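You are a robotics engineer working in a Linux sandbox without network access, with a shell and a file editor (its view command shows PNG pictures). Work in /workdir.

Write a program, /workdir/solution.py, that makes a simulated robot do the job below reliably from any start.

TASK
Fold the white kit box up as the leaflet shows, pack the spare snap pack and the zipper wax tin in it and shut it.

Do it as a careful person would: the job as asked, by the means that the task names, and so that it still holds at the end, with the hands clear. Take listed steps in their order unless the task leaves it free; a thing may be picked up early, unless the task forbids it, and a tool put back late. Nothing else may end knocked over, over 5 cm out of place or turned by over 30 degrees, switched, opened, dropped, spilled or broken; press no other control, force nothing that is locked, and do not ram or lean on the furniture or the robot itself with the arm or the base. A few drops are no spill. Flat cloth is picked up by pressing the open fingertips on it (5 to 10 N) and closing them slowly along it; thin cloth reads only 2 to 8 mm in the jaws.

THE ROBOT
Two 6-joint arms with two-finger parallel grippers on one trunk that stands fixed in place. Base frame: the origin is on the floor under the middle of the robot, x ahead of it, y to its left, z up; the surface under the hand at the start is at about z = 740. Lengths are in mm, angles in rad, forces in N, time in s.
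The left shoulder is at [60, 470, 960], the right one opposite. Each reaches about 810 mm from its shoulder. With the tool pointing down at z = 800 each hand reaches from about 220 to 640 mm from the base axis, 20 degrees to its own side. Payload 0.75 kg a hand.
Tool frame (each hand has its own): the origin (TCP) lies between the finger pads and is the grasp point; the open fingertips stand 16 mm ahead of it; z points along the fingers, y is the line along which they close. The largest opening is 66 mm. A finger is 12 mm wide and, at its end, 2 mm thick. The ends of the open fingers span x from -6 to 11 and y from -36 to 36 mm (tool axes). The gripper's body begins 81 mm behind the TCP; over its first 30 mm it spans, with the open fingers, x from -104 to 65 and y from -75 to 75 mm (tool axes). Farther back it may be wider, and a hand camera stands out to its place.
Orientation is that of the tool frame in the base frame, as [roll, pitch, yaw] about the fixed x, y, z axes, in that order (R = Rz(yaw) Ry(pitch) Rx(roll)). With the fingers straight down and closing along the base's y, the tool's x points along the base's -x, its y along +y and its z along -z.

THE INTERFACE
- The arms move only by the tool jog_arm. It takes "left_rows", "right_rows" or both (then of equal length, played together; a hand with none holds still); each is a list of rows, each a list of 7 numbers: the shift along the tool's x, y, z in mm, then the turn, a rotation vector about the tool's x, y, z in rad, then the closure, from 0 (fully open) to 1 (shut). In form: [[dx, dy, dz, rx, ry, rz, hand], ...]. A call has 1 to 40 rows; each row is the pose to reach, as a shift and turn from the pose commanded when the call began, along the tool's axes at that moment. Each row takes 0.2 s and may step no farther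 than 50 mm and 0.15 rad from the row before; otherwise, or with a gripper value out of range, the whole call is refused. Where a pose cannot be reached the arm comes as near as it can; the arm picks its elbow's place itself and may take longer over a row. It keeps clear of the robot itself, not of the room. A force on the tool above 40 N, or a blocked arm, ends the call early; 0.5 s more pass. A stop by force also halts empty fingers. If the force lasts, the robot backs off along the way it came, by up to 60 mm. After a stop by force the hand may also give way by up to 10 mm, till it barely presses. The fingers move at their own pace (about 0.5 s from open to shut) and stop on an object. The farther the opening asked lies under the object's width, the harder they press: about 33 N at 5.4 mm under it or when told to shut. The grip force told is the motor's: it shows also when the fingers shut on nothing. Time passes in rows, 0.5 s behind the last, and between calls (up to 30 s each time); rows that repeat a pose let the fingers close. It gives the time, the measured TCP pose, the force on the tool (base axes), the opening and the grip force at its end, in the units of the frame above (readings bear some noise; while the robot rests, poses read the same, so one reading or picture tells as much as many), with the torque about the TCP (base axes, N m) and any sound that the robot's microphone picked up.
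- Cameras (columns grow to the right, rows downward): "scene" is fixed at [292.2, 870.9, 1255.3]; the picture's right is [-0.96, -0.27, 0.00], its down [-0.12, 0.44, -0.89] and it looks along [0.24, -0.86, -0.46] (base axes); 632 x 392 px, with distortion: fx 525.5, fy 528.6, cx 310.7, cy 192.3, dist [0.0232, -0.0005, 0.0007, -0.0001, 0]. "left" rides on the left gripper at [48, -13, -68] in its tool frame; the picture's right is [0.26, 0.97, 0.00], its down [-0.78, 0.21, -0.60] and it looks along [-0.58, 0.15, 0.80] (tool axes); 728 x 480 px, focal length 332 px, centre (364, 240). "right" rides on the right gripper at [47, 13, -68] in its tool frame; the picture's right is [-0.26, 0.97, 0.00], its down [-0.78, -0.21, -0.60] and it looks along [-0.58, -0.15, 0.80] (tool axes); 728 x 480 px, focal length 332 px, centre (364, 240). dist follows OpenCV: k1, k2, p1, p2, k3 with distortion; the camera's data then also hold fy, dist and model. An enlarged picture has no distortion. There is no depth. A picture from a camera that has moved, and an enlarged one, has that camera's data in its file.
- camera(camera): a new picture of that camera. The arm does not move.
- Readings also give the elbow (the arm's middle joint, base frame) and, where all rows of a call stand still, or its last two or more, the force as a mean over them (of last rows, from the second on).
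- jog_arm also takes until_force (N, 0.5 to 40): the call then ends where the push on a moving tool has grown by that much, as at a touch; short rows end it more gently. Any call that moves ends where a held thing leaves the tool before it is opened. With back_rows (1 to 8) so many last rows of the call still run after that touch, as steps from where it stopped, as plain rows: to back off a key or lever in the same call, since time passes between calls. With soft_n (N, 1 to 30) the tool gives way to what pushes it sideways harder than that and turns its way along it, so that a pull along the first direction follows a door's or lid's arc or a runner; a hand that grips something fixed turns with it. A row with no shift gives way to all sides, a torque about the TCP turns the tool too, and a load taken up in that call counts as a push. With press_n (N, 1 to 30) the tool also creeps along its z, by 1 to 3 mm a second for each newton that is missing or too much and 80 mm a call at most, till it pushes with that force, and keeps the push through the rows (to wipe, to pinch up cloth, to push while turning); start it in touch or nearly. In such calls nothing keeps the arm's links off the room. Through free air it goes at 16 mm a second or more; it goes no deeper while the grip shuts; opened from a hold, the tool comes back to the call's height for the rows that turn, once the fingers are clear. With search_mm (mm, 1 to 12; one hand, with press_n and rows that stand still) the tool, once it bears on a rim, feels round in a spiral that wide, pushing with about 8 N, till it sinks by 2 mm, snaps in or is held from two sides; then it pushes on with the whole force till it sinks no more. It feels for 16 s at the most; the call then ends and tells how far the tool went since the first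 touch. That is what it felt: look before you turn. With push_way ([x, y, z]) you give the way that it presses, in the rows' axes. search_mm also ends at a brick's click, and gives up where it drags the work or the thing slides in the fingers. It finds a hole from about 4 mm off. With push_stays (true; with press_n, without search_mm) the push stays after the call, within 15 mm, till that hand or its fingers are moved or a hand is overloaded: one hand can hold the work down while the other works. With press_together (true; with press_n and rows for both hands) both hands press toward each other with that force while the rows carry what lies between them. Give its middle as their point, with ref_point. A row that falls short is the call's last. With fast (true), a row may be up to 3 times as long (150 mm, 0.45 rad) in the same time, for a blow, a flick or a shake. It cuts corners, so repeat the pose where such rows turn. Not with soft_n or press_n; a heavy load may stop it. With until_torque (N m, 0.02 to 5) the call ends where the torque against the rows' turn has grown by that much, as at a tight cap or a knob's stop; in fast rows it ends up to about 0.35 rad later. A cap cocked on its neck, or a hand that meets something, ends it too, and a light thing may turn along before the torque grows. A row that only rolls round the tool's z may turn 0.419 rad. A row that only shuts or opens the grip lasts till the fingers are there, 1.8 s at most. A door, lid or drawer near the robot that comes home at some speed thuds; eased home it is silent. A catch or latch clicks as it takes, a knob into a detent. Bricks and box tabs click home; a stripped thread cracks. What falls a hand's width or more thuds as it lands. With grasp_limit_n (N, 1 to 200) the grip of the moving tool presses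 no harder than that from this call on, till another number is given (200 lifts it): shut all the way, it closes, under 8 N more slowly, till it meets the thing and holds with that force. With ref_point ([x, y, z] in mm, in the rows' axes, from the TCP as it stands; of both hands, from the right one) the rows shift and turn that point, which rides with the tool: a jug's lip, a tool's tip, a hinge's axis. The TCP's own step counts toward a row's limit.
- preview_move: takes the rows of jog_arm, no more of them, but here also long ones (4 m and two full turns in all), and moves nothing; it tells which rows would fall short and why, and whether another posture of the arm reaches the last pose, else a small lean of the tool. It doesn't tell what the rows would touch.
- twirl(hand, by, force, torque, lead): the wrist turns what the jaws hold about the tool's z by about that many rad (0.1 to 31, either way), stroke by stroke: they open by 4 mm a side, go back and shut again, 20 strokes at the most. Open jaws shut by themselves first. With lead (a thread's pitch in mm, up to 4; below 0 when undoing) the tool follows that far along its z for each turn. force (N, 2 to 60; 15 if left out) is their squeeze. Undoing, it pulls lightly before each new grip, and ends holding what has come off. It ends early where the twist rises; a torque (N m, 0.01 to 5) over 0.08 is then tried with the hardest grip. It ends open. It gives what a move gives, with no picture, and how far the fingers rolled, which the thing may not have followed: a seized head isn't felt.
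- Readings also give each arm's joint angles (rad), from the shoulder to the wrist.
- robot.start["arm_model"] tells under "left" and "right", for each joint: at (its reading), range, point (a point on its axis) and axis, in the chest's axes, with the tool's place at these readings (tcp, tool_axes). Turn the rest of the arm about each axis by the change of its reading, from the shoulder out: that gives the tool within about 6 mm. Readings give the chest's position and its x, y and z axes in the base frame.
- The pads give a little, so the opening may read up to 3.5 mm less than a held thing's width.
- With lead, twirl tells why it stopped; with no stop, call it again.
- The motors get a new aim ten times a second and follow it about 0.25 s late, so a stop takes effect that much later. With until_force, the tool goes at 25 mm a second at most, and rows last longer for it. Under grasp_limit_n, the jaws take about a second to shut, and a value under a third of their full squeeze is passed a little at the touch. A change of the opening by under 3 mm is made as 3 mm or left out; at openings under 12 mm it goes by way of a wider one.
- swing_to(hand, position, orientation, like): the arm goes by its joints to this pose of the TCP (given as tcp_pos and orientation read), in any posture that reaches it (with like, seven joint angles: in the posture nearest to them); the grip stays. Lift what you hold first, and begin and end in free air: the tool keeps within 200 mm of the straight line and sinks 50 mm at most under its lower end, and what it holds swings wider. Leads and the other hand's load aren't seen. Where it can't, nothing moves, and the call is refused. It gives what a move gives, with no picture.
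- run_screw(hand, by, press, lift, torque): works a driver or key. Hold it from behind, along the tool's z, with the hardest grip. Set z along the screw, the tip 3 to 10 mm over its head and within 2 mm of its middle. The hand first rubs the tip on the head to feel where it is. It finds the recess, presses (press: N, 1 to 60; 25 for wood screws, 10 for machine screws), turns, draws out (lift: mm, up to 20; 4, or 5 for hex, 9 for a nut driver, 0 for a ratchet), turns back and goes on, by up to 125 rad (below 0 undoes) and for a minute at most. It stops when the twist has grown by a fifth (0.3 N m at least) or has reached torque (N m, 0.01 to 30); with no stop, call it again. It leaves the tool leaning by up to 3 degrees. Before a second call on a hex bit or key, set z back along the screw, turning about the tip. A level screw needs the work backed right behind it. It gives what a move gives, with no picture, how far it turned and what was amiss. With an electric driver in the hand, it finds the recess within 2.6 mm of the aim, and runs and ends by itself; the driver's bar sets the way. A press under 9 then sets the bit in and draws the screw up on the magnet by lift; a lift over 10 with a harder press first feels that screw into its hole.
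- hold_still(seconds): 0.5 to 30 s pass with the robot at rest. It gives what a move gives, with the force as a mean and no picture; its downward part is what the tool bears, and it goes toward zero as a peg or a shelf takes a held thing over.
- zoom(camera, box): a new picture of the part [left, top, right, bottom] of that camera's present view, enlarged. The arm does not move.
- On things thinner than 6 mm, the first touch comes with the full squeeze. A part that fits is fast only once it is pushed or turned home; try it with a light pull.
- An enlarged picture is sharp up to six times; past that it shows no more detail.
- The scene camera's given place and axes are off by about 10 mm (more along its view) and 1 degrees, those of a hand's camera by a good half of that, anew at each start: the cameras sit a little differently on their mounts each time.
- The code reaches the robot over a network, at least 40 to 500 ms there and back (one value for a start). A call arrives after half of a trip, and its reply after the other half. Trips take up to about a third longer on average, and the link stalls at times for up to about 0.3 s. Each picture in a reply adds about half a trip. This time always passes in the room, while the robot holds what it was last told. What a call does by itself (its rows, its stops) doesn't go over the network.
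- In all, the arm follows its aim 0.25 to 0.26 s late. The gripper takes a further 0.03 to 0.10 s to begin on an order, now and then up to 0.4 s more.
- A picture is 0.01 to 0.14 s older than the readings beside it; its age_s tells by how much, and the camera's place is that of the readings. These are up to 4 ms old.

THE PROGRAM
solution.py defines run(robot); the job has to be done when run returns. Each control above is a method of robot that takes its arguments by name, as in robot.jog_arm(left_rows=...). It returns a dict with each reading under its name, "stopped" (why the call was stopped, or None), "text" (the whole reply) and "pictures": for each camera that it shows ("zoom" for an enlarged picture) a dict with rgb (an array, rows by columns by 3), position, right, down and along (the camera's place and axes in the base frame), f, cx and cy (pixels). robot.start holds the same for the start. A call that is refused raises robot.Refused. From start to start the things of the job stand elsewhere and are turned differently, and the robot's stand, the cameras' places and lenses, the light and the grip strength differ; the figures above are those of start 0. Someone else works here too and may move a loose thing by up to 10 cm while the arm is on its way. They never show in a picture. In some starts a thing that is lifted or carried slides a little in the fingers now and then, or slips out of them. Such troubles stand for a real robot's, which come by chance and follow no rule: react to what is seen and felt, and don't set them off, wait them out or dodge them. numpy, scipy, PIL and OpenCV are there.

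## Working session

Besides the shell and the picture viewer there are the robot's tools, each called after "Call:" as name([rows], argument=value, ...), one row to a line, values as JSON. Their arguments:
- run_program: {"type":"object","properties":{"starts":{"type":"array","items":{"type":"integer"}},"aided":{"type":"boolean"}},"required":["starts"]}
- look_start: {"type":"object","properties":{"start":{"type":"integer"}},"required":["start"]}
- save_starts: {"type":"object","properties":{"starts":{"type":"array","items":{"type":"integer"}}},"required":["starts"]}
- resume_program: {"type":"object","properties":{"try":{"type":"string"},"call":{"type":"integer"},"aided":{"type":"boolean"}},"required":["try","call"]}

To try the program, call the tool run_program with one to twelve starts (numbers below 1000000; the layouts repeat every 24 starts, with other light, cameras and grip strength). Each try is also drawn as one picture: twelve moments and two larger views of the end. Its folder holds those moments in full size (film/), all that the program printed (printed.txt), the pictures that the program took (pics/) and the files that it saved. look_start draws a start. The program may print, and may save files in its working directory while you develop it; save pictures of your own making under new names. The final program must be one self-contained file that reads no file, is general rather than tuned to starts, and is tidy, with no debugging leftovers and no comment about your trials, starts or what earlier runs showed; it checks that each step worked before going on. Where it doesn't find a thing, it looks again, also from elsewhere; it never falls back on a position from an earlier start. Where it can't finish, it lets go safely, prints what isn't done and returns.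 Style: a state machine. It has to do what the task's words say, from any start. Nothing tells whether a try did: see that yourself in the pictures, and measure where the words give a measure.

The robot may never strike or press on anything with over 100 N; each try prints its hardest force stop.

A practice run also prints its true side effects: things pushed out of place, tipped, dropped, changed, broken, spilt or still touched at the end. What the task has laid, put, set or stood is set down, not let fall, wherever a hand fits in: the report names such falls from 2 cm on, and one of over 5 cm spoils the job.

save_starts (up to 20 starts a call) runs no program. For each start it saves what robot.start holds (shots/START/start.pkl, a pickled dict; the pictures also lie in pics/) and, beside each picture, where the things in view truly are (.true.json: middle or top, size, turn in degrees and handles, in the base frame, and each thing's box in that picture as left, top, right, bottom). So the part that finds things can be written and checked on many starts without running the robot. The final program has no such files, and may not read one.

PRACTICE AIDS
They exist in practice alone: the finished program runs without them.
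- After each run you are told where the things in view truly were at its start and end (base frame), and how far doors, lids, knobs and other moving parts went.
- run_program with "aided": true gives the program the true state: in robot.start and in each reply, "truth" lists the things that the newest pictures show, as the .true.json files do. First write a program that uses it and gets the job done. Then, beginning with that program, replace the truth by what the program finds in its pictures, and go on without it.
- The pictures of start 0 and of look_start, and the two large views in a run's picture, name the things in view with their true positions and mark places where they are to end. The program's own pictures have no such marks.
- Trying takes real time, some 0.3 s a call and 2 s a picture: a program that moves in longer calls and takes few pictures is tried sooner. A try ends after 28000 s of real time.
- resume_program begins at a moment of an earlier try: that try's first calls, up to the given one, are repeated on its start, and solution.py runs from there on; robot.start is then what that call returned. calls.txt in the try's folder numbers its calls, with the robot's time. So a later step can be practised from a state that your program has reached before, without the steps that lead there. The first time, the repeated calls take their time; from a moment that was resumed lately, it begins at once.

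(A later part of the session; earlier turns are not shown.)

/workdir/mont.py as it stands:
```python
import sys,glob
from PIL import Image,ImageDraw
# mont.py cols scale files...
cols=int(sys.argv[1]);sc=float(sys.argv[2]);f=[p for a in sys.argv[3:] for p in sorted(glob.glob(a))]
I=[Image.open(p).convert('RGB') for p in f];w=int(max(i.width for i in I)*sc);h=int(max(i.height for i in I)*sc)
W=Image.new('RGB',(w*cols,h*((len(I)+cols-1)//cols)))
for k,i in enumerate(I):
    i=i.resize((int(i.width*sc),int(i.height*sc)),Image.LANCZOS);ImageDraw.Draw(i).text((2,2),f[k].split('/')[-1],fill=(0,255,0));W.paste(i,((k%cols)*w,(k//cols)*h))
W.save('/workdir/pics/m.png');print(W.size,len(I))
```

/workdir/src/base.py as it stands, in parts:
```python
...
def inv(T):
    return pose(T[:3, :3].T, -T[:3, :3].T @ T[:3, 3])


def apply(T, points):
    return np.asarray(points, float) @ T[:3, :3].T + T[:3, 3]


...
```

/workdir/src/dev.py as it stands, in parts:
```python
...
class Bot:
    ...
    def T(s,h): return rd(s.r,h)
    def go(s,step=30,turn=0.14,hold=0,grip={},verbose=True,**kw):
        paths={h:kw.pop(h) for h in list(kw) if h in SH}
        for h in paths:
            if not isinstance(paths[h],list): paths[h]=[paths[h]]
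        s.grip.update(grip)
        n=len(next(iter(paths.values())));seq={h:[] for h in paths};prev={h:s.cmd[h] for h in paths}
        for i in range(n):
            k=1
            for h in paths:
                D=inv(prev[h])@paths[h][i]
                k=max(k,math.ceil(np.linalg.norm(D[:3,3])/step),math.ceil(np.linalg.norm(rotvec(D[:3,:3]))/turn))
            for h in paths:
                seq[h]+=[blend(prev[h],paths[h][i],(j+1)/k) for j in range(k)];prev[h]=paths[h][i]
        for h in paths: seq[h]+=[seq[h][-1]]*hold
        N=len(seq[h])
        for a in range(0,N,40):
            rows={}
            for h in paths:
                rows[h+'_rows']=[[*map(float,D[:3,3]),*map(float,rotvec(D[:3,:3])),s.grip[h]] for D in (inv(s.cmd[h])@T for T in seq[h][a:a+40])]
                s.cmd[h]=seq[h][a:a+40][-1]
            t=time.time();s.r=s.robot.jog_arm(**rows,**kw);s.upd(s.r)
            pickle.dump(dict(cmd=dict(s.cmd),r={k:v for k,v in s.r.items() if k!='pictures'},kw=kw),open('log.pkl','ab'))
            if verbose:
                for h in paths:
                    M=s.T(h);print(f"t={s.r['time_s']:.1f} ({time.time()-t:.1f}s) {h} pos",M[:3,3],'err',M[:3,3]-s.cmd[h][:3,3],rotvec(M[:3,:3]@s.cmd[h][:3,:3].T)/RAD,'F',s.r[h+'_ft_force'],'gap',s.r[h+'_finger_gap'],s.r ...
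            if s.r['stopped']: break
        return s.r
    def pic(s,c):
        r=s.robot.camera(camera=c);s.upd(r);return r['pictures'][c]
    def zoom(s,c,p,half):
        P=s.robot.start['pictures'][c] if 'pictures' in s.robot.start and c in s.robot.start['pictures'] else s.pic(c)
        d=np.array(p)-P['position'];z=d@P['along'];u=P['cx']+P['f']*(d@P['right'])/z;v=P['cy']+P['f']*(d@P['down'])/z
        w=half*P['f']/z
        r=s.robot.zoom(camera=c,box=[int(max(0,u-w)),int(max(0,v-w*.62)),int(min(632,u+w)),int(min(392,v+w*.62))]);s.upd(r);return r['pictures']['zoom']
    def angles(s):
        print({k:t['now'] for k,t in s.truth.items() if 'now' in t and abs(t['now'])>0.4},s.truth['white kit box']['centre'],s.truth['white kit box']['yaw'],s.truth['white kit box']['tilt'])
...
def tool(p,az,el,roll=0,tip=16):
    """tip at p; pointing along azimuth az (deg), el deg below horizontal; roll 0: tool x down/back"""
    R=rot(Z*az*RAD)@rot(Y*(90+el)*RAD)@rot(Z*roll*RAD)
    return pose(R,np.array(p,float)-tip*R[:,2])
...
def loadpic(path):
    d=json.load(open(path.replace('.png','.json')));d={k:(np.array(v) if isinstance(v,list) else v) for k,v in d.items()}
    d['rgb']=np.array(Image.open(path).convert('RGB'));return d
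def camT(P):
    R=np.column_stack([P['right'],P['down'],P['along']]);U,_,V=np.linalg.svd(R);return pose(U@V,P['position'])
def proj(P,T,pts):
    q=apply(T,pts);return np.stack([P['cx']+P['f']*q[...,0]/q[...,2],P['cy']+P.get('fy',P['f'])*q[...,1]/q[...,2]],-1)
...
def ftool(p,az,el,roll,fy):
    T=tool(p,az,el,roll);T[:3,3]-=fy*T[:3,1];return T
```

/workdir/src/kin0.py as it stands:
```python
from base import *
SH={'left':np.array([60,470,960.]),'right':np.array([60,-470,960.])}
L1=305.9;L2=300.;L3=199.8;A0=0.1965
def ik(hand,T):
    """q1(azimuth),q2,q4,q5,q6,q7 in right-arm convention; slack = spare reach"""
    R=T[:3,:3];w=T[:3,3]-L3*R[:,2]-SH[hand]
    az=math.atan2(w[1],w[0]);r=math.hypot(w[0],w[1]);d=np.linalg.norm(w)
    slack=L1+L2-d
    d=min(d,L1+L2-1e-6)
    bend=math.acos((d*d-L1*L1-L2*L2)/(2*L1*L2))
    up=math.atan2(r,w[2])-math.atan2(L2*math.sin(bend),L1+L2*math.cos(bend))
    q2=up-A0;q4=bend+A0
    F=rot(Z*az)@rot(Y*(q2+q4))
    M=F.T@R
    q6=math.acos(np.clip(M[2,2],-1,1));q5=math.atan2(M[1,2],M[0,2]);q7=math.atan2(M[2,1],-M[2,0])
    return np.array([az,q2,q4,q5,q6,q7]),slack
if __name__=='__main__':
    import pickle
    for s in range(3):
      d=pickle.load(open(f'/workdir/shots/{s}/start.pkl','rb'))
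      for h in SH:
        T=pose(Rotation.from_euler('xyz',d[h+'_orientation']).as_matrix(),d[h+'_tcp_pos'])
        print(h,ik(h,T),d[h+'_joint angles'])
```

View /workdir/pics/m.png

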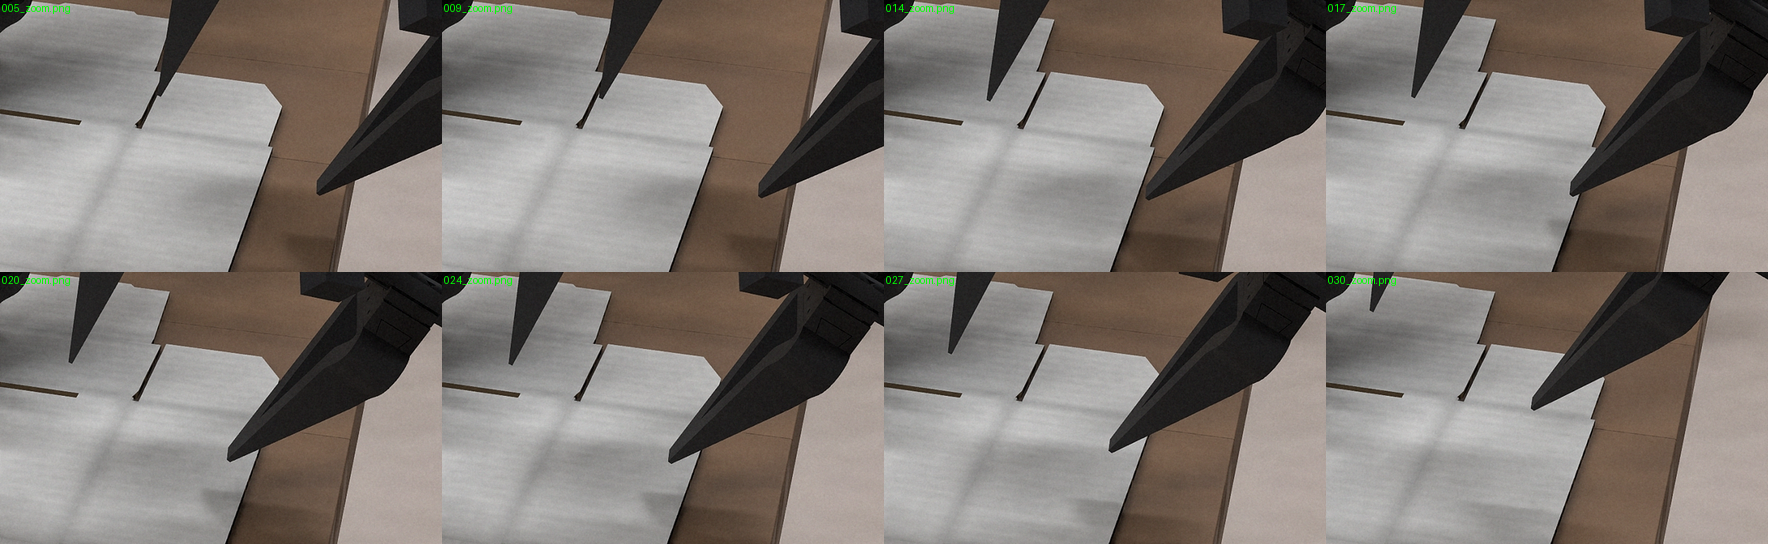

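```bash
cd /workdir; cat >> src/dev.py <<'E'
def readlog(run):
    f=open(run+'/log.pkl','rb');o=[]
    while True:
        try:o.append(pickle.load(f))
        except EOFError:return o
def extra(r):
    return [l for l in r['text'].split('\n') if not l.startswith(('time_s','left_','right_','chest','left joints','right joints'))]
E
python3 - <<'E'
import sys; sys.path.insert(0,'src')
from dev import *
L=readlog('runs/007_start3')
for l in L[2:6]: print(extra(l['r']),[k for k in l['r'] if not k.startswith(('left_','right_'))])
E
python3 mont.py 2 1 runs/007_start3/film/08* runs/007_start3/film/11*
```

```text
["left hand out of reach, approached as far as the arm can: row 1 (row 1: the arm would meet the robot's body; short by 6.0 mm and 0.0 rad)"] ['stopped', 'text', 'time_s', 'left hand out of reach, approached as far as the arm can', "left joints allow a turn about the tool's z of", 'chest position', 'chest axes', 'truth']
["left hand out of reach, approached as far as the arm can: row 1 (row 1: the arm would meet the robot's body; short by 10.0 mm and 0.0 rad)"] ['stopped', 'text', 'time_s', 'left hand out of reach, approached as far as the arm can', "left joints allow a turn about the tool's z of", 'chest position', 'chest axes', 'truth']
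["left hand out of reach, approached as far as the arm can: row 1 (row 1: the arm would meet the robot's body; short by 5.0 mm and 0.0 rad)"] ['stopped', 'text', 'time_s', 'left hand out of reach, approached as far as the arm can', "left joints allow a turn about the tool's z of", 'chest position', 'chest axes', 'truth']
[] ['stopped', 'text', 'time_s', "left joints allow a turn about the tool's z of", 'chest position', 'chest axes', 'truth']
(1280, 400) 2
```

View /workdir/pics/m.png

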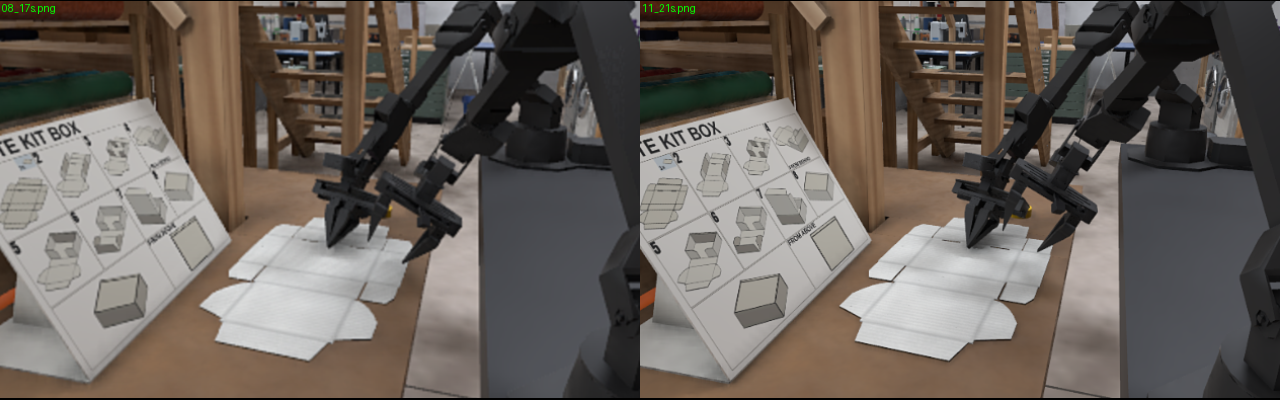

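```bash
cd /workdir; sed -i "s/            if s.r\['stopped'\]: break/            if extra(s.r): print('  !',extra(s.r))\n            if s.r['stopped']: break/" src/dev.py
cat > solution.py <<'E'
import sys; sys.path.insert(0,'/workdir/src')
from dev import *
def run(robot):
    b=Bot(robot)
    b.go(right=tool([470,-30,800],70,50),left=ftool([305,10,820],0,60,90,-34),grip=dict(right=1),verbose=False)
    b.go(right=tool([470,-30,732],70,50),left=ftool([305,10,760],0,60,90,-34))
    def L(x,z,pic=False,el=60):
        b.go(left=ftool([x,10,z],0,el,90,-34),verbose=False)
        print((x,z),apply(b.T('left'),[0,-34,16]),b.r['left_ft_force'],b.r['stopped'] or '',end=' ')
        if pic: b.zoom('scene',[345,10,760],80);b.pic('left');b.angles()
        else: print()
    L(305,745);L(305,735);L(305,728,1);L(315,728);L(325,728,1);L(332,728,1);L(338,732,1);L(340,745,1);L(342,760,1);L(350,775,1);L(365,790,1)
E
```

```text
(no output)
```

Call:
run_program(starts=[20], aided=true)

```text
start 20: the program ran to its end; ended at 17 s after 29 calls; force stops 0; side effects: wj kit box is still touched; picture: runs/008_start20/film.png
truly, at the start (base frame, mm): white kit box middle [463.0, 6.0, 741.0], turned 1.0 degrees; spare snap pack middle [494.0, -266.0, 749.0], turned 61.0 degrees; white kit box inside top [463.0, 8.0, 743.0], turned 1.0 degrees; zipper wax tin middle [401.0, -258.0, 749.0], turned 152.0 degrees; white kit box left back ear middle [347.0, 97.0, 741.0], turned to 0.0 degrees (shut 90.0, open 0.0); white kit box left side middle [349.0, 4.0, 741.0], turned to 0.0 degrees (shut 90.0, open 0.0); white kit box left lid wing middle [357.0, 190.0, 741.0], turned to 0.0 degrees (shut 90.0, open 0.0); white kit box back wall middle [461.0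, 100.0, 741.0], turned to -0.0 degrees (shut 90.0, open 0.0); white kit box lid middle [460.0, 189.0, 741.0], turned to 0.0 degrees (shut 90.0, open 0.0); white kit box left front ear middle [351.0, -89.0, 741.0], turned to -0.0 degrees (shut 90.0, open 0.0); white kit box inner wall middle [466.0, -150.0, 741.0], turned to -0.0 degrees (shut 90.0, open 0.0); white kit box front wall middle [465.0, -88.0, 741.0], turned to -0.0 degrees (shut 90.0, open 0.0); white kit box lid flap middle [458.0, 274.0, 741.0], turned to 0.0 degrees (shut 90.0, open 0.0); white kit box wall top middle [465.0, -119.0, 741.0], turned to -0.0 degrees (shut 90.0, open 0.0); white kit box right back ear middle [575.0, 100.0, 741.0], turned to 0.0 degrees (shut 90.0, open 0.0); white kit box right lid wing middle [562.0, 194.0, 741.0], turned to 0.0 degrees (shut 90.0, open 0.0)
truly, at the end (base frame, mm): white kit box middle [468.0, 11.0, 741.0], turned 1.0 degrees; spare snap pack middle [494.0, -266.0, 749.0], turned 61.0 degrees; white kit box inside top [468.0, 12.0, 743.0], turned 1.0 degrees; zipper wax tin middle [401.0, -258.0, 749.0], turned 152.0 degrees; white kit box front wall middle [470.0, -84.0, 742.0], turned to 0.0 degrees (shut 90.0, open 0.0); white kit box left side middle [354.0, 8.0, 742.0], turned to 0.0 degrees (shut 90.0, open 0.0); white kit box wall top middle [471.0, -115.0, 742.0], turned to -0.0 degrees (shut 90.0, open 0.0); white kit box left back ear middle [352.0, 101.0, 742.0], turned to 0.0 degrees (shut 90.0, open 0.0); white kit box inner wall middle [471.0, -145.0, 742.0], turned to -0.0 degrees (shut 90.0, open 0.0); white kit box left front ear middle [356.0, -84.0, 742.0], turned to 0.0 degrees (shut 90.0, open 0.0); white kit box right side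 middle [582.0, 13.0, 742.0], turned to 0.0 degrees (shut 90.0, open 0.0); white kit box right front ear middle [584.0, -80.0, 742.0], turned to 0.0 degrees (shut 90.0, open 0.0); white kit box back wall middle [466.0, 105.0, 742.0], turned to 0.0 degrees (shut 90.0, open 0.0); white kit box right back ear middle [580.0, 105.0, 742.0], turned to 0.0 degrees (shut 90.0, open 0.0); white kit box left lid wing middle [362.0, 195.0, 742.0], turned to 0.0 degrees (shut 90.0, open 0.0); white kit box lid middle [464.0, 194.0, 742.0], turned to -0.0 degrees (shut 90.0, open 0.0)
truly, parts that move: white kit box left back ear turns from 90 (shut) to 0 (open) degrees: 0 at the start, 0 to 0 on the way, 0 at the end; white kit box left side turns from 90 (shut) to 0 (open) degrees: 0 at the start, 0 to 0 on the way, 0 at the end; white kit box left lid wing turns from 90 (shut) to 0 (open) degrees: 0 at the start, 0 to 0 on the way, 0 at the end; white kit box back wall turns from 90 (shut) to 0 (open) degrees: -0 at the start, -0 to -0 on the way, 0 at the end; white kit box lid turns from 90 (shut) to 0 (open) degrees: 0 at the start, 0 to 0 on the way, -0 at the end; white kit box left front ear turns from 90 (shut) to 0 (open) degrees: -0 at the start, -0 to -0 on the way, 0 at the end; white kit box inner wall turns from 90 (shut) to 0 (open) degrees: -0 at the start, -0 to -0 on the way, -0 at the end; white kit box front wall turns from 90 (shut) to 0 (open) degrees: -0 at the start, -0 to -0 on the way, 0 at the end
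t=4.3 (1.6s) right pos [468.2 -35.8 759.8] err [ 1.7  3.9 15.5] [ 0.9 -0.6  0.3] F [-6.0, -6.9, 12.6] gap 0.0 
t=4.3 (1.6s) left pos [330.    6.7 801.2] err [ 3.6 -3.3 10.3] [-0.8 -0.4  0.2] F [1.0, -2.0, 2.8] gap 66.0 
(305, 745) [308.9   6.3 754.3] [0.5, -0.5, 2.8]  
(305, 735) [308.5   6.8 743.9] [0.1, -0.6, 2.1]  
(305, 728) [308.    8.1 735.6] [-2.0, 3.0, 1.8]  {} [467.0, 10.0, 741.0] 1.0 0
(315, 728) [312.7   9.6 733.4] [-7.7, 10.3, 4.8]  
(325, 728) [312.6   7.7 732.1] [-14.7, 16.6, 10.6]  {} [467.0, 10.0, 741.0] 1.0 0
(332, 728) [313.    7.5 732.2] [-23.1, 24.2, 16.8]  {} [468.0, 10.0, 741.0] 1.0 0
(338, 732) [313.    7.6 732.2] [-25.5, 24.7, 14.1]  {} [468.0, 10.0, 741.0] 1.0 0
(340, 745) [312.9   7.6 732.1] [-18.3, 9.7, 0.9]  {} [468.0, 10.0, 741.0] 1.0 0
(342, 760) [312.6   8.3 732.9] [-14.0, -1.4, -11.0]  {} [468.0, 10.0, 741.0] 1.0 0
(350, 775) [312.7   9.8 736.8] [-16.0, -0.9, -16.1]  {} [468.0, 10.0, 741.0] 1.0 0
(365, 790) [360.4  15.9 774.1] [-0.9, 1.1, -2.6]  {} [468.0, 11.0, 741.0] 1.0 0
```

```bash
cd /workdir; R=$(ls -d runs/* | tail -1); python3 mont.py 4 0.7 "$R/pics/*zoom.png"
```

```text
(1768, 544) 8
```

View /workdir/pics/m.png

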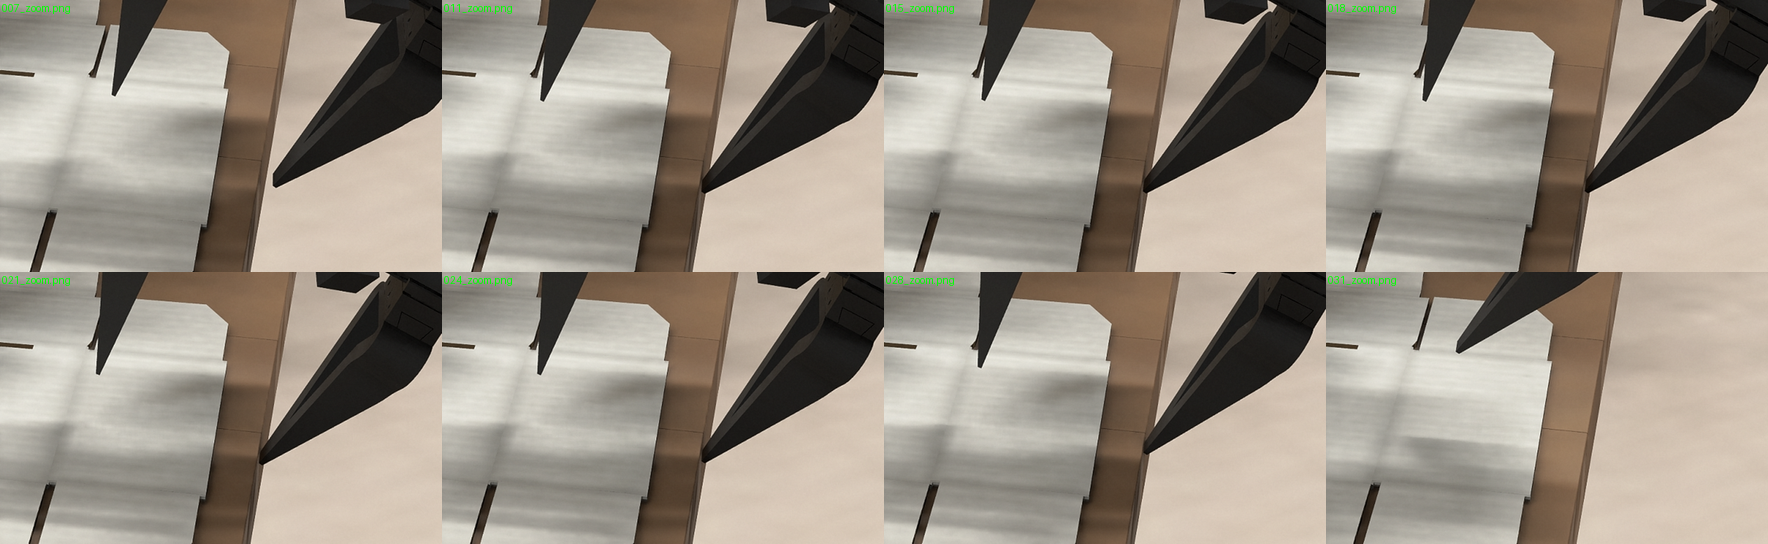

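```bash
cd /workdir; sed -i 's/    L(305,745).*/    L(320,745);L(320,735);L(320,728,1);L(328,728,1);L(335,728,1);L(342,728,1);L(346,736,1);L(346,748,1);L(346,760,1);L(352,775,1);L(365,790,1);L(380,800,1);L(340,800,1)/' solution.py
```

```text
(no output)
```

Call:
run_program(starts=[20], aided=true)

```text
start 20: the program ran to its end; ended at 20 s after 37 calls; force stops 0; side effects: wj kit box is still touched; picture: runs/009_start20/film.png
truly, at the start (base frame, mm): white kit box middle [463.0, 6.0, 741.0], turned 1.0 degrees; spare snap pack middle [494.0, -266.0, 749.0], turned 61.0 degrees; white kit box inside top [463.0, 8.0, 743.0], turned 1.0 degrees; zipper wax tin middle [401.0, -258.0, 749.0], turned 152.0 degrees; white kit box left back ear middle [347.0, 97.0, 741.0], turned to 0.0 degrees (shut 90.0, open 0.0); white kit box left side middle [349.0, 4.0, 741.0], turned to 0.0 degrees (shut 90.0, open 0.0); white kit box left lid wing middle [357.0, 190.0, 741.0], turned to 0.0 degrees (shut 90.0, open 0.0); white kit box back wall middle [461.0, 100.0, 741.0], turned to -0.0 degrees (shut 90.0, open 0.0); white kit box lid middle [460.0, 189.0, 741.0], turned to 0.0 degrees (shut 90.0, open 0.0); white kit box left front ear middle [351.0, -89.0, 741.0], turned to -0.0 degrees (shut 90.0, open 0.0); white kit box inner wall middle [466.0, -150.0, 741.0], turned to -0.0 degrees (shut 90.0, open 0.0); white kit box front wall middle [465.0, -88.0, 741.0], turned to -0.0 degrees (shut 90.0, open 0.0); white kit box lid flap middle [458.0, 274.0, 741.0], turned to 0.0 degrees (shut 90.0, open 0.0); white kit box wall top middle [465.0, -119.0, 741.0], turned to -0.0 degrees (shut 90.0, open 0.0); white kit box right back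 ear middle [575.0, 100.0, 741.0], turned to 0.0 degrees (shut 90.0, open 0.0); white kit box right lid wing middle [562.0, 194.0, 741.0], turned to 0.0 degrees (shut 90.0, open 0.0)
truly, at the end (base frame, mm): white kit box middle [477.0, 8.0, 741.0], turned -2.0 degrees; spare snap pack middle [494.0, -266.0, 749.0], turned 61.0 degrees; white kit box inside top [477.0, 10.0, 743.0], turned -2.0 degrees; zipper wax tin middle [401.0, -258.0, 749.0], turned 152.0 degrees; white kit box front wall middle [474.0, -86.0, 742.0], turned to 0.0 degrees (shut 90.0, open 0.0); white kit box left side middle [363.0, 12.0, 742.0], turned to 0.1 degrees (shut 90.0, open 0.0); white kit box wall top middle [473.0, -117.0, 742.0], turned to 0.0 degrees (shut 90.0, open 0.0); white kit box inner wall middle [471.0, -147.0, 742.0], turned to -0.0 degrees (shut 90.0, open 0.0); white kit box left back ear middle [367.0, 105.0, 742.0], turned to 0.0 degrees (shut 90.0, open 0.0); white kit box left front ear middle [360.0, -80.0, 742.0], turned to 0.0 degrees (shut 90.0, open 0.0); white kit box right side middle [591.0, 4.0, 742.0], turned to 0.0 degrees (shut 90.0, open 0.0); white kit box right front ear middle [588.0, -88.0, 742.0], turned to 0.0 degrees (shut 90.0, open 0.0); white kit box back wall middle [481.0, 102.0, 741.0], turned to 0.0 degrees (shut 90.0, open 0.0); white kit box right back ear middle [594.0, 97.0, 742.0], turned to 0.0 degrees (shut 90.0, open 0.0); white kit box left lid wing middle [382.0, 198.0, 742.0], turned to 0.0 degrees (shut 90.0, open 0.0); white kit box lid middle [484.0, 191.0, 741.0], turned to -0.0 degrees (shut 90.0, open 0.0)
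truly, parts that move: white kit box left back ear turns from 90 (shut) to 0 (open) degrees: 0 at the start, 0 to 0 on the way, 0 at the end; white kit box left side turns from 90 (shut) to 0 (open) degrees: 0 at the start, 0 to 0.1 on the way, 0.1 at the end; white kit box left lid wing turns from 90 (shut) to 0 (open) degrees: 0 at the start, 0 to 0 on the way, 0 at the end; white kit box back wall turns from 90 (shut) to 0 (open) degrees: -0 at the start, -0 to -0 on the way, 0 at the end; white kit box lid turns from 90 (shut) to 0 (open) degrees: 0 at the start, 0 to 0 on the way, -0 at the end; white kit box left front ear turns from 90 (shut) to 0 (open) degrees: -0 at the start, -0 to -0 on the way, 0 at the end; white kit box inner wall turns from 90 (shut) to 0 (open) degrees: -0 at the start, -0 to -0 on the way, -0 at the end; white kit box front wall turns from 90 (shut) to 0 (open) degrees: -0 at the start, -0 to -0 on the way, 0 at the end
t=4.3 (1.5s) right pos [468.2 -35.8 759.8] err [ 1.7  3.9 15.5] [ 0.9 -0.6  0.3] F [-6.0, -6.9, 12.6] gap 0.0 
t=4.3 (1.5s) left pos [330.    6.7 801.2] err [ 3.6 -3.3 10.3] [-0.8 -0.4  0.2] F [1.0, -2.0, 2.8] gap 66.0 
(320, 745) [319.8  10.8 750.3] [-3.3, 8.6, 2.9]  
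(320, 735) [320.8  10.5 741.3] [-2.7, 4.6, 3.1]  
(320, 728) [321.   10.3 740.9] [-10.3, 17.7, 14.2]  {} [467.0, 10.0, 741.0] 1.0 0
(328, 728) [322.9   8.  741. ] [-15.0, 17.9, 17.7]  {} [467.0, 10.0, 741.0] 1.0 0
(335, 728) [326.    4.6 741.1] [-13.7, 15.5, 16.6]  {} [467.0, 10.0, 741.0] 1.0 0
(342, 728) [333.8   0.5 741.1] [-10.2, 8.6, 12.7]  {} [473.0, 9.0, 741.0] 0.0 0
(346, 736) [336.6   2.5 740.9] [-9.3, 8.0, 5.0]  {} [476.0, 8.0, 741.0] -1.0 0
(346, 748) [337.4   6.6 741.1] [-3.1, -2.1, -0.2]  {} [477.0, 8.0, 741.0] -2.0 0
(346, 760) [341.4  12.9 744.7] [2.7, -4.4, -4.2]  {} [477.0, 8.0, 741.0] -2.0 0
(352, 775) [348.7  15.6 758.2] [-0.8, 1.5, -4.1]  {} [477.0, 8.0, 741.0] -2.0 0
(365, 790) [361.1  16.6 772.9] [-0.4, 1.0, -4.2]  {} [477.0, 8.0, 741.0] -2.0 0
(380, 800) [376.7  14.8 786.6] [-1.2, 3.4, -3.0]  {} [477.0, 8.0, 741.0] -2.0 0
(340, 800) [341.5  14.3 787.1] [4.2, -9.6, -2.9]  {} [477.0, 8.0, 741.0] -2.0 0
```

```bash
cd /workdir; R=$(ls -d runs/* | tail -1); python3 mont.py 4 0.7 "$R/pics/*zoom.png"
```

```text
(1768, 816) 11
```

View /workdir/pics/m.png

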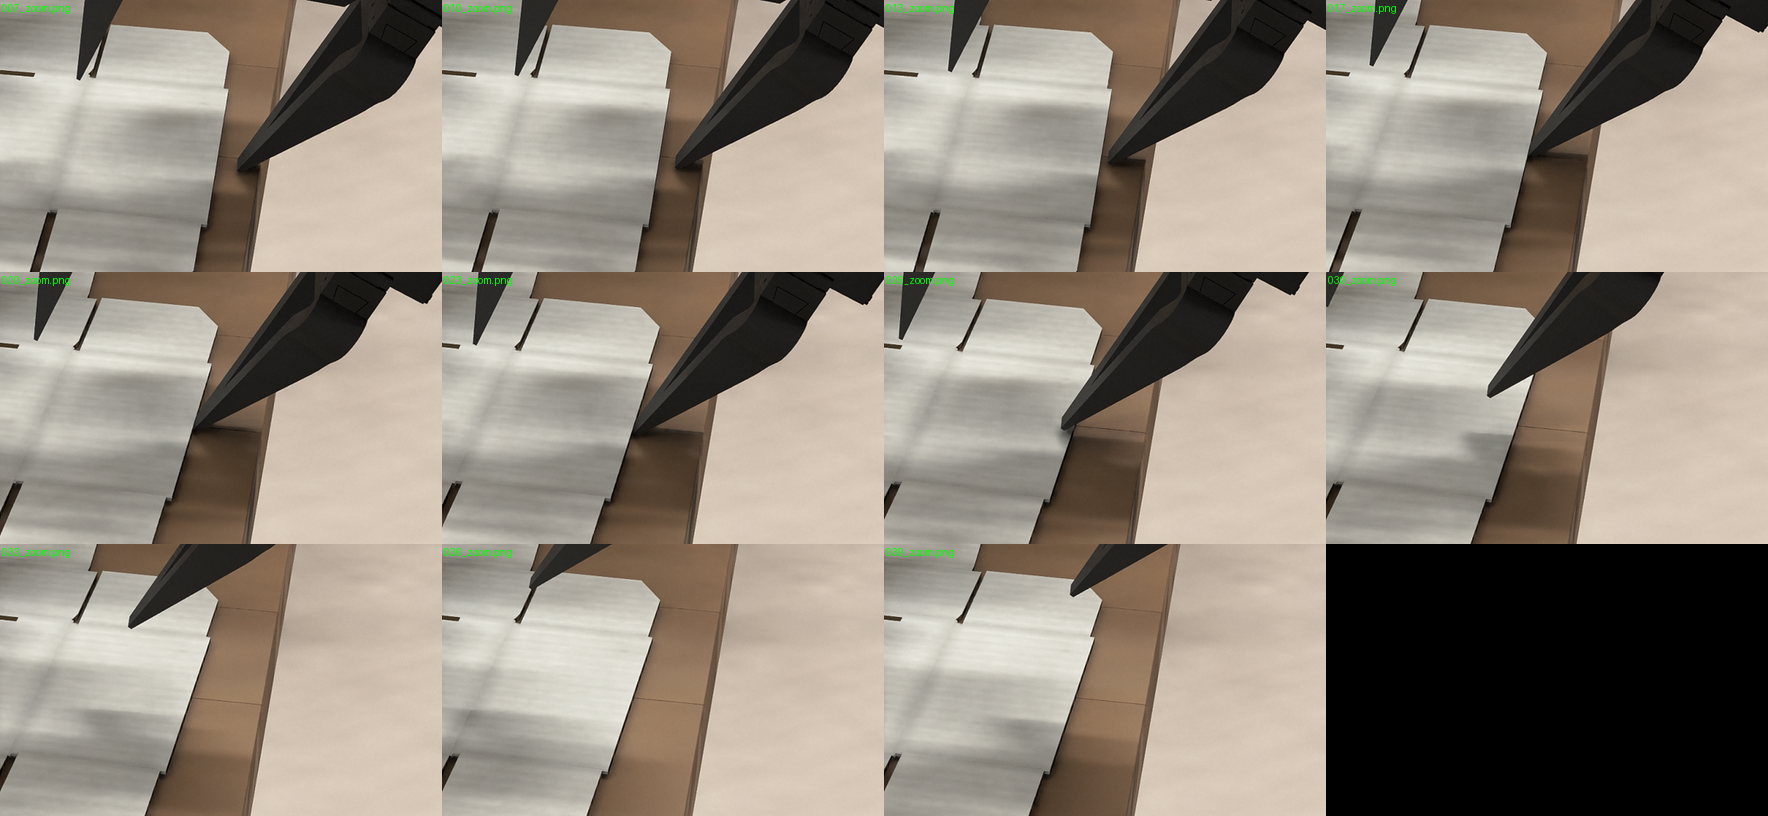

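```bash
cd /workdir; cat > solution.py <<'E'
import sys; sys.path.insert(0,'/workdir/src')
from dev import *
def run(robot):
    b=Bot(robot)
    b.go(right=tool([470,0,800],70,52,0),left=ftool([320,0,820],0,60,90,-34),grip=dict(right=1),verbose=False)
    b.go(right=tool([470,0,722],70,52,0),left=ftool([320,0,760],0,60,90,-34))
    def L(x,z,pic=False,el=60):
        b.go(left=ftool([x,0,z],0,el,90,-34),verbose=False)
        print((x,z),apply(b.T('left'),[0,-34,16]),b.r['left_ft_force'],b.r['right_ft_force'],b.r['stopped'] or '',end=' ')
        if pic: b.zoom('scene',[345,0,760],80);b.pic('left');b.angles()
        else: print()
    L(320,745);L(320,733,1);L(330,733);L(340,733,1);L(348,735,1);L(354,740,1);L(356,748,1);L(356,756,1);L(356,765,1);L(356,775,1);L(365,790,1);L(380,800,1);L(340,800,1)
E
```

```text
(no output)
```

Call:
run_program(starts=[20], aided=true)

```text
start 20: the program ran to its end; ended at 21 s after 37 calls; force stops 0; side effects: wj kit box is still touched; picture: runs/010_start20/film.png
truly, at the start (base frame, mm): white kit box middle [463.0, 6.0, 741.0], turned 1.0 degrees; spare snap pack middle [494.0, -266.0, 749.0], turned 61.0 degrees; white kit box inside top [463.0, 8.0, 743.0], turned 1.0 degrees; zipper wax tin middle [401.0, -258.0, 749.0], turned 152.0 degrees; white kit box left back ear middle [347.0, 97.0, 741.0], turned to 0.0 degrees (shut 90.0, open 0.0); white kit box left side middle [349.0, 4.0, 741.0], turned to 0.0 degrees (shut 90.0, open 0.0); white kit box left lid wing middle [357.0, 190.0, 741.0], turned to 0.0 degrees (shut 90.0, open 0.0); white kit box back wall middle [461.0, 100.0, 741.0], turned to -0.0 degrees (shut 90.0, open 0.0); white kit box lid middle [460.0, 189.0, 741.0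], turned to 0.0 degrees (shut 90.0, open 0.0); white kit box left front ear middle [351.0, -89.0, 741.0], turned to -0.0 degrees (shut 90.0, open 0.0); white kit box inner wall middle [466.0, -150.0, 741.0], turned to -0.0 degrees (shut 90.0, open 0.0); white kit box front wall middle [465.0, -88.0, 741.0], turned to -0.0 degrees (shut 90.0, open 0.0); white kit box lid flap middle [458.0, 274.0, 741.0], turned to 0.0 degrees (shut 90.0, open 0.0); white kit box wall top middle [465.0, -119.0, 741.0], turned to -0.0 degrees (shut 90.0, open 0.0); white kit box right back ear middle [575.0, 100.0, 741.0], turned to 0.0 degrees (shut 90.0, open 0.0); white kit box right lid wing middle [562.0, 194.0, 741.0], turned to 0.0 degrees (shut 90.0, open 0.0)
truly, at the end (base frame, mm): white kit box middle [487.0, 2.0, 741.0], turned 1.0 degrees; spare snap pack middle [494.0, -266.0, 749.0], turned 61.0 degrees; white kit box inside top [487.0, 4.0, 743.0], turned 1.0 degrees; zipper wax tin middle [401.0, -258.0, 749.0], turned 152.0 degrees; white kit box left side middle [373.0, 0.0, 742.0], turned to 0.0 degrees (shut 90.0, open 0.0); white kit box front wall middle [488.0, -92.0, 742.0], turned to 0.0 degrees (shut 90.0, open 0.0); white kit box back wall middle [485.0, 96.0, 741.0], turned to 0.0 degrees (shut 90.0, open 0.0); white kit box wall top middle [489.0, -123.0, 742.0], turned to 0.0 degrees (shut 90.0, open 0.0); white kit box left back ear middle [371.0, 93.0, 742.0], turned to 0.0 degrees (shut 90.0, open 0.0); white kit box right side middle [601.0, 4.0, 742.0], turned to 0.0 degrees (shut 90.0, open 0.0); white kit box left front ear middle [374.0, -92.0, 742.0], turned to 0.0 degrees (shut 90.0, open 0.0); white kit box right front ear middle [602.0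, -89.0, 742.0], turned to 0.0 degrees (shut 90.0, open 0.0); white kit box inner wall middle [489.0, -153.0, 742.0], turned to 0.0 degrees (shut 90.0, open 0.0); white kit box right back ear middle [599.0, 97.0, 742.0], turned to 0.0 degrees (shut 90.0, open 0.0); white kit box left lid wing middle [381.0, 187.0, 742.0], turned to 0.0 degrees (shut 90.0, open 0.0); white kit box lid middle [484.0, 185.0, 742.0], turned to 0.0 degrees (shut 90.0, open 0.0)
truly, parts that move: white kit box left back ear turns from 90 (shut) to 0 (open) degrees: 0 at the start, 0 to 0 on the way, 0 at the end; white kit box left side turns from 90 (shut) to 0 (open) degrees: 0 at the start, 0 to 0 on the way, 0 at the end; white kit box left lid wing turns from 90 (shut) to 0 (open) degrees: 0 at the start, 0 to 0 on the way, 0 at the end; white kit box back wall turns from 90 (shut) to 0 (open) degrees: -0 at the start, -0 to -0 on the way, 0 at the end; white kit box lid turns from 90 (shut) to 0 (open) degrees: 0 at the start, 0 to 0 on the way, 0 at the end; white kit box left front ear turns from 90 (shut) to 0 (open) degrees: -0 at the start, -0 to -0 on the way, 0 at the end; white kit box inner wall turns from 90 (shut) to 0 (open) degrees: -0 at the start, -0 to -0 on the way, 0 at the end; white kit box front wall turns from 90 (shut) to 0 (open) degrees: -0 at the start, -0 to -0 on the way, 0 at the end
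t=4.5 (1.6s) right pos [471.   -2.4 759.1] err [ 4.4  6.9 24.5] [ 1.4 -1.2  0.2] F [-7.3, -8.7, 17.8] gap 0.0 
t=4.5 (1.6s) left pos [344.5  -4.1 801.7] err [ 3.1 -4.1 10.8] [-0.6 -0.2  0.4] F [1.0, -2.0, 2.7] gap 66.0 
(320, 745) [323.3  -4.6 754.7] [1.0, -1.9, 2.7] [-8.5, -7.5, 17.6]  
(320, 733) [323.   -4.2 742.7] [0.4, -3.5, 2.7] [-8.9, -6.9, 18.0]  {} [470.0, 13.0, 741.0] 1.0 0
(330, 733) [326.4  -3.5 740.7] [-6.3, 9.2, 5.3] [-7.9, -6.3, 16.9]  
(340, 733) [329.7  -4.6 740.7] [-14.8, 16.3, 8.5] [-3.0, -4.3, 14.5]  {} [472.0, 12.0, 741.0] 1.0 0
(348, 735) [333.8  -6.5 740.6] [-15.3, 13.2, 8.3] [1.8, -2.1, 13.6]  {} [477.0, 9.0, 741.0] 1.0 0
(354, 740) [337.2  -7.7 741. ] [-16.5, 14.4, 3.9] [4.0, -4.3, 13.2]  {} [480.0, 7.0, 741.0] 1.0 0
(356, 748) [337.3  -5.8 741.7] [-15.1, 10.9, 0.8] [4.5, -2.1, 13.0]  {} [481.0, 7.0, 741.0] 1.0 0
(356, 756) [337.5  -4.1 742.1] [-8.8, -1.0, -2.3] [4.2, -1.2, 12.8]  {} [481.0, 7.0, 741.0] 1.0 0
(356, 765) [338.3  -0.7 743.7] [-6.4, -5.7, -6.0] [3.3, -2.3, 13.7]  {} [481.0, 7.0, 741.0] 1.0 0
(356, 775) [339.    3.2 748.2] [-7.0, -1.8, -7.1] [3.8, -3.4, 14.3]  {} [481.0, 7.0, 741.0] 1.0 0
(365, 790) [340.4   6.3 753.3] [-10.4, 3.5, -11.4] [5.0, -3.1, 13.3]  {} [482.0, 6.0, 741.0] 1.0 0
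(380, 800) [372.5   6.8 779.4] [0.8, 1.3, -2.8] [3.5, -5.3, 14.3]  {} [487.0, 2.0, 741.0] 1.0 0
(340, 800) [341.3   3.9 786.8] [5.3, -9.6, -2.6] [5.0, -5.1, 15.0]  {} [487.0, 2.0, 741.0] 1.0 0
```

```bash
cd /workdir; R=$(ls -d runs/* | tail -1); python3 mont.py 4 0.7 "$R/pics/*zoom.png"
```

```text
(1768, 816) 11
```

View /workdir/pics/m.png

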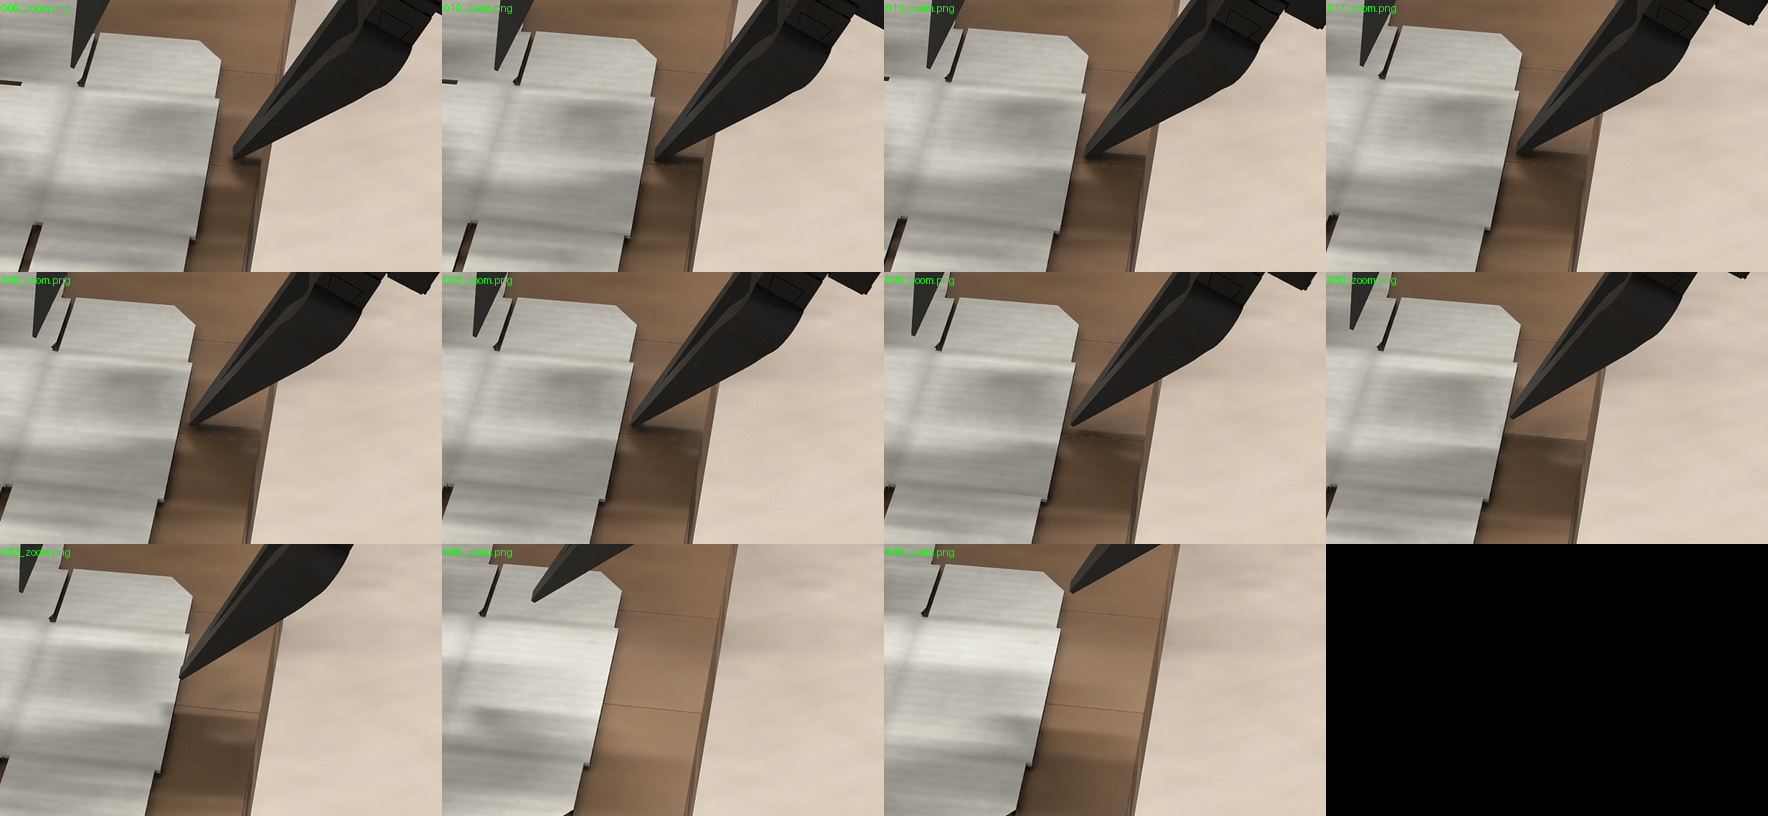

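```bash
cd /workdir
cat > src/hand0.py <<'E'
from base import *
from scipy.spatial import ConvexHull
def cub(x0,x1,y0,y1,z0,z1): return np.array([[x,y,z] for x in (x0,x1) for y in (y0,y1) for z in (z0,z1)],float)
def finger(gap,s):
    P=[]
    for d,x0,x1,y0,y1 in [(0,-4,8,0,2),(62,-26,30,4.5,26),(72,-26,30,5,27.5),(97,-18,22,6,27.5)]:
        P+=[[x,s*(gap/2+y),16-d] for x in (x0,x1) for y in (y0,y1)]
    return np.array(P)
def hand_parts(hand,gap):
    cy=-13 if hand=='left' else 13
    return dict(f1=finger(gap,1),f2=finger(gap,-1),rail=cub(-20,22,-75,75,-106,-81),plate=cub(-35,35,-45,45,-108,-100),cam=cub(40,66,cy-13,cy+13,-90,-63),
      mount=np.vstack([cub(-104,-60,-22,22,-140,-100),cub(-60,-20,-12,12,-150,-125)]),motor=cub(-38,22,-16,16,-152,-106),wrist=cub(-25,25,-28,28,-215,-150))
def samples(P,step=4):
    H=ConvexHull(P);o=[]
    for t in H.simplices:
        a,b,c=P[t];n=int(max(np.linalg.norm(a-b),np.linalg.norm(a-c),np.linalg.norm(b-c))/step)+1
        i,j=np.meshgrid(np.arange(n+1),np.arange(n+1));m=i+j<=n
        o.append(a+np.outer(i[m]/n,b-a)+np.outer(j[m]/n,c-a))
    o=np.vstack(o);_,k=np.unique(np.round(o/(step*.7)),axis=0,return_index=True)
    return np.vstack([o[k],P])
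_c={}
def handgeo(hand,gap):
    k=hand,round(gap)
    if k not in _c: _c[k]={n:(samples(P),np.unique(ConvexHull(P).equations.round(4),axis=0)) for n,P in hand_parts(*k).items()}
    return _c[k]
def hand_gap(TL,gl,TR,gr):
    A=handgeo('left',gl);B=handgeo('right',gr);best=(1e9,)
    for na,(p,_) in A.items():
        q=apply(inv(TR)@TL,p)
        for nb,(_,e) in B.items():
            d=(q@e[:,:3].T+e[:,3]).max(1).min()
            if d<best[0]: best=(round(float(d),1),na,nb)
    return best
def wire(im,P,T,pts,col):
    from dev import proj
    H=ConvexHull(pts);uv=proj(P,T,pts)
    for i,t in enumerate(H.simplices):
        for k in range(3):
            j=H.neighbors[i][k]
            if H.equations[i,:3]@H.equations[j,:3]<.999:
                a,b=[t[m] for m in range(3) if m!=k]
                if apply(T,pts[[a,b]])[:,2].min()>5: cv2.line(im,tuple((uv[a]*16).astype(int)),tuple((uv[b]*16).astype(int)),col,1,cv2.LINE_AA,4)
E
cat > t1.py <<'E'
import sys; sys.path.insert(0,'src')
from dev import *
from hand0 import *
print(hand_gap(ftool([330,0,741],0,60,90,-34),66,tool([470,0,743],70,52,0),0))
out=[]
for f,roll,gap in [('013_zoom',0,66),('014_zoom',0,66),('016_zoom',90,66),('021_zoom',90,0)]:
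    P=loadpic(f'runs/005_start3/pics/{f}.png');im=np.clip(P['rgb']*1.8,0,255).astype(np.uint8)
    T=tool([399,298,893],15,90,roll)
    for n,p in hand_parts('left',gap).items(): wire(im,P,inv(camT(P))@T,p,(0,255,0))
    out.append(im)
Image.fromarray(np.vstack([np.hstack(out[:2]),np.hstack(out[2:])])).save('pics/m.png')
E
python3 t1.py
```

```text
(0.7, 'f1', 'rail')
```

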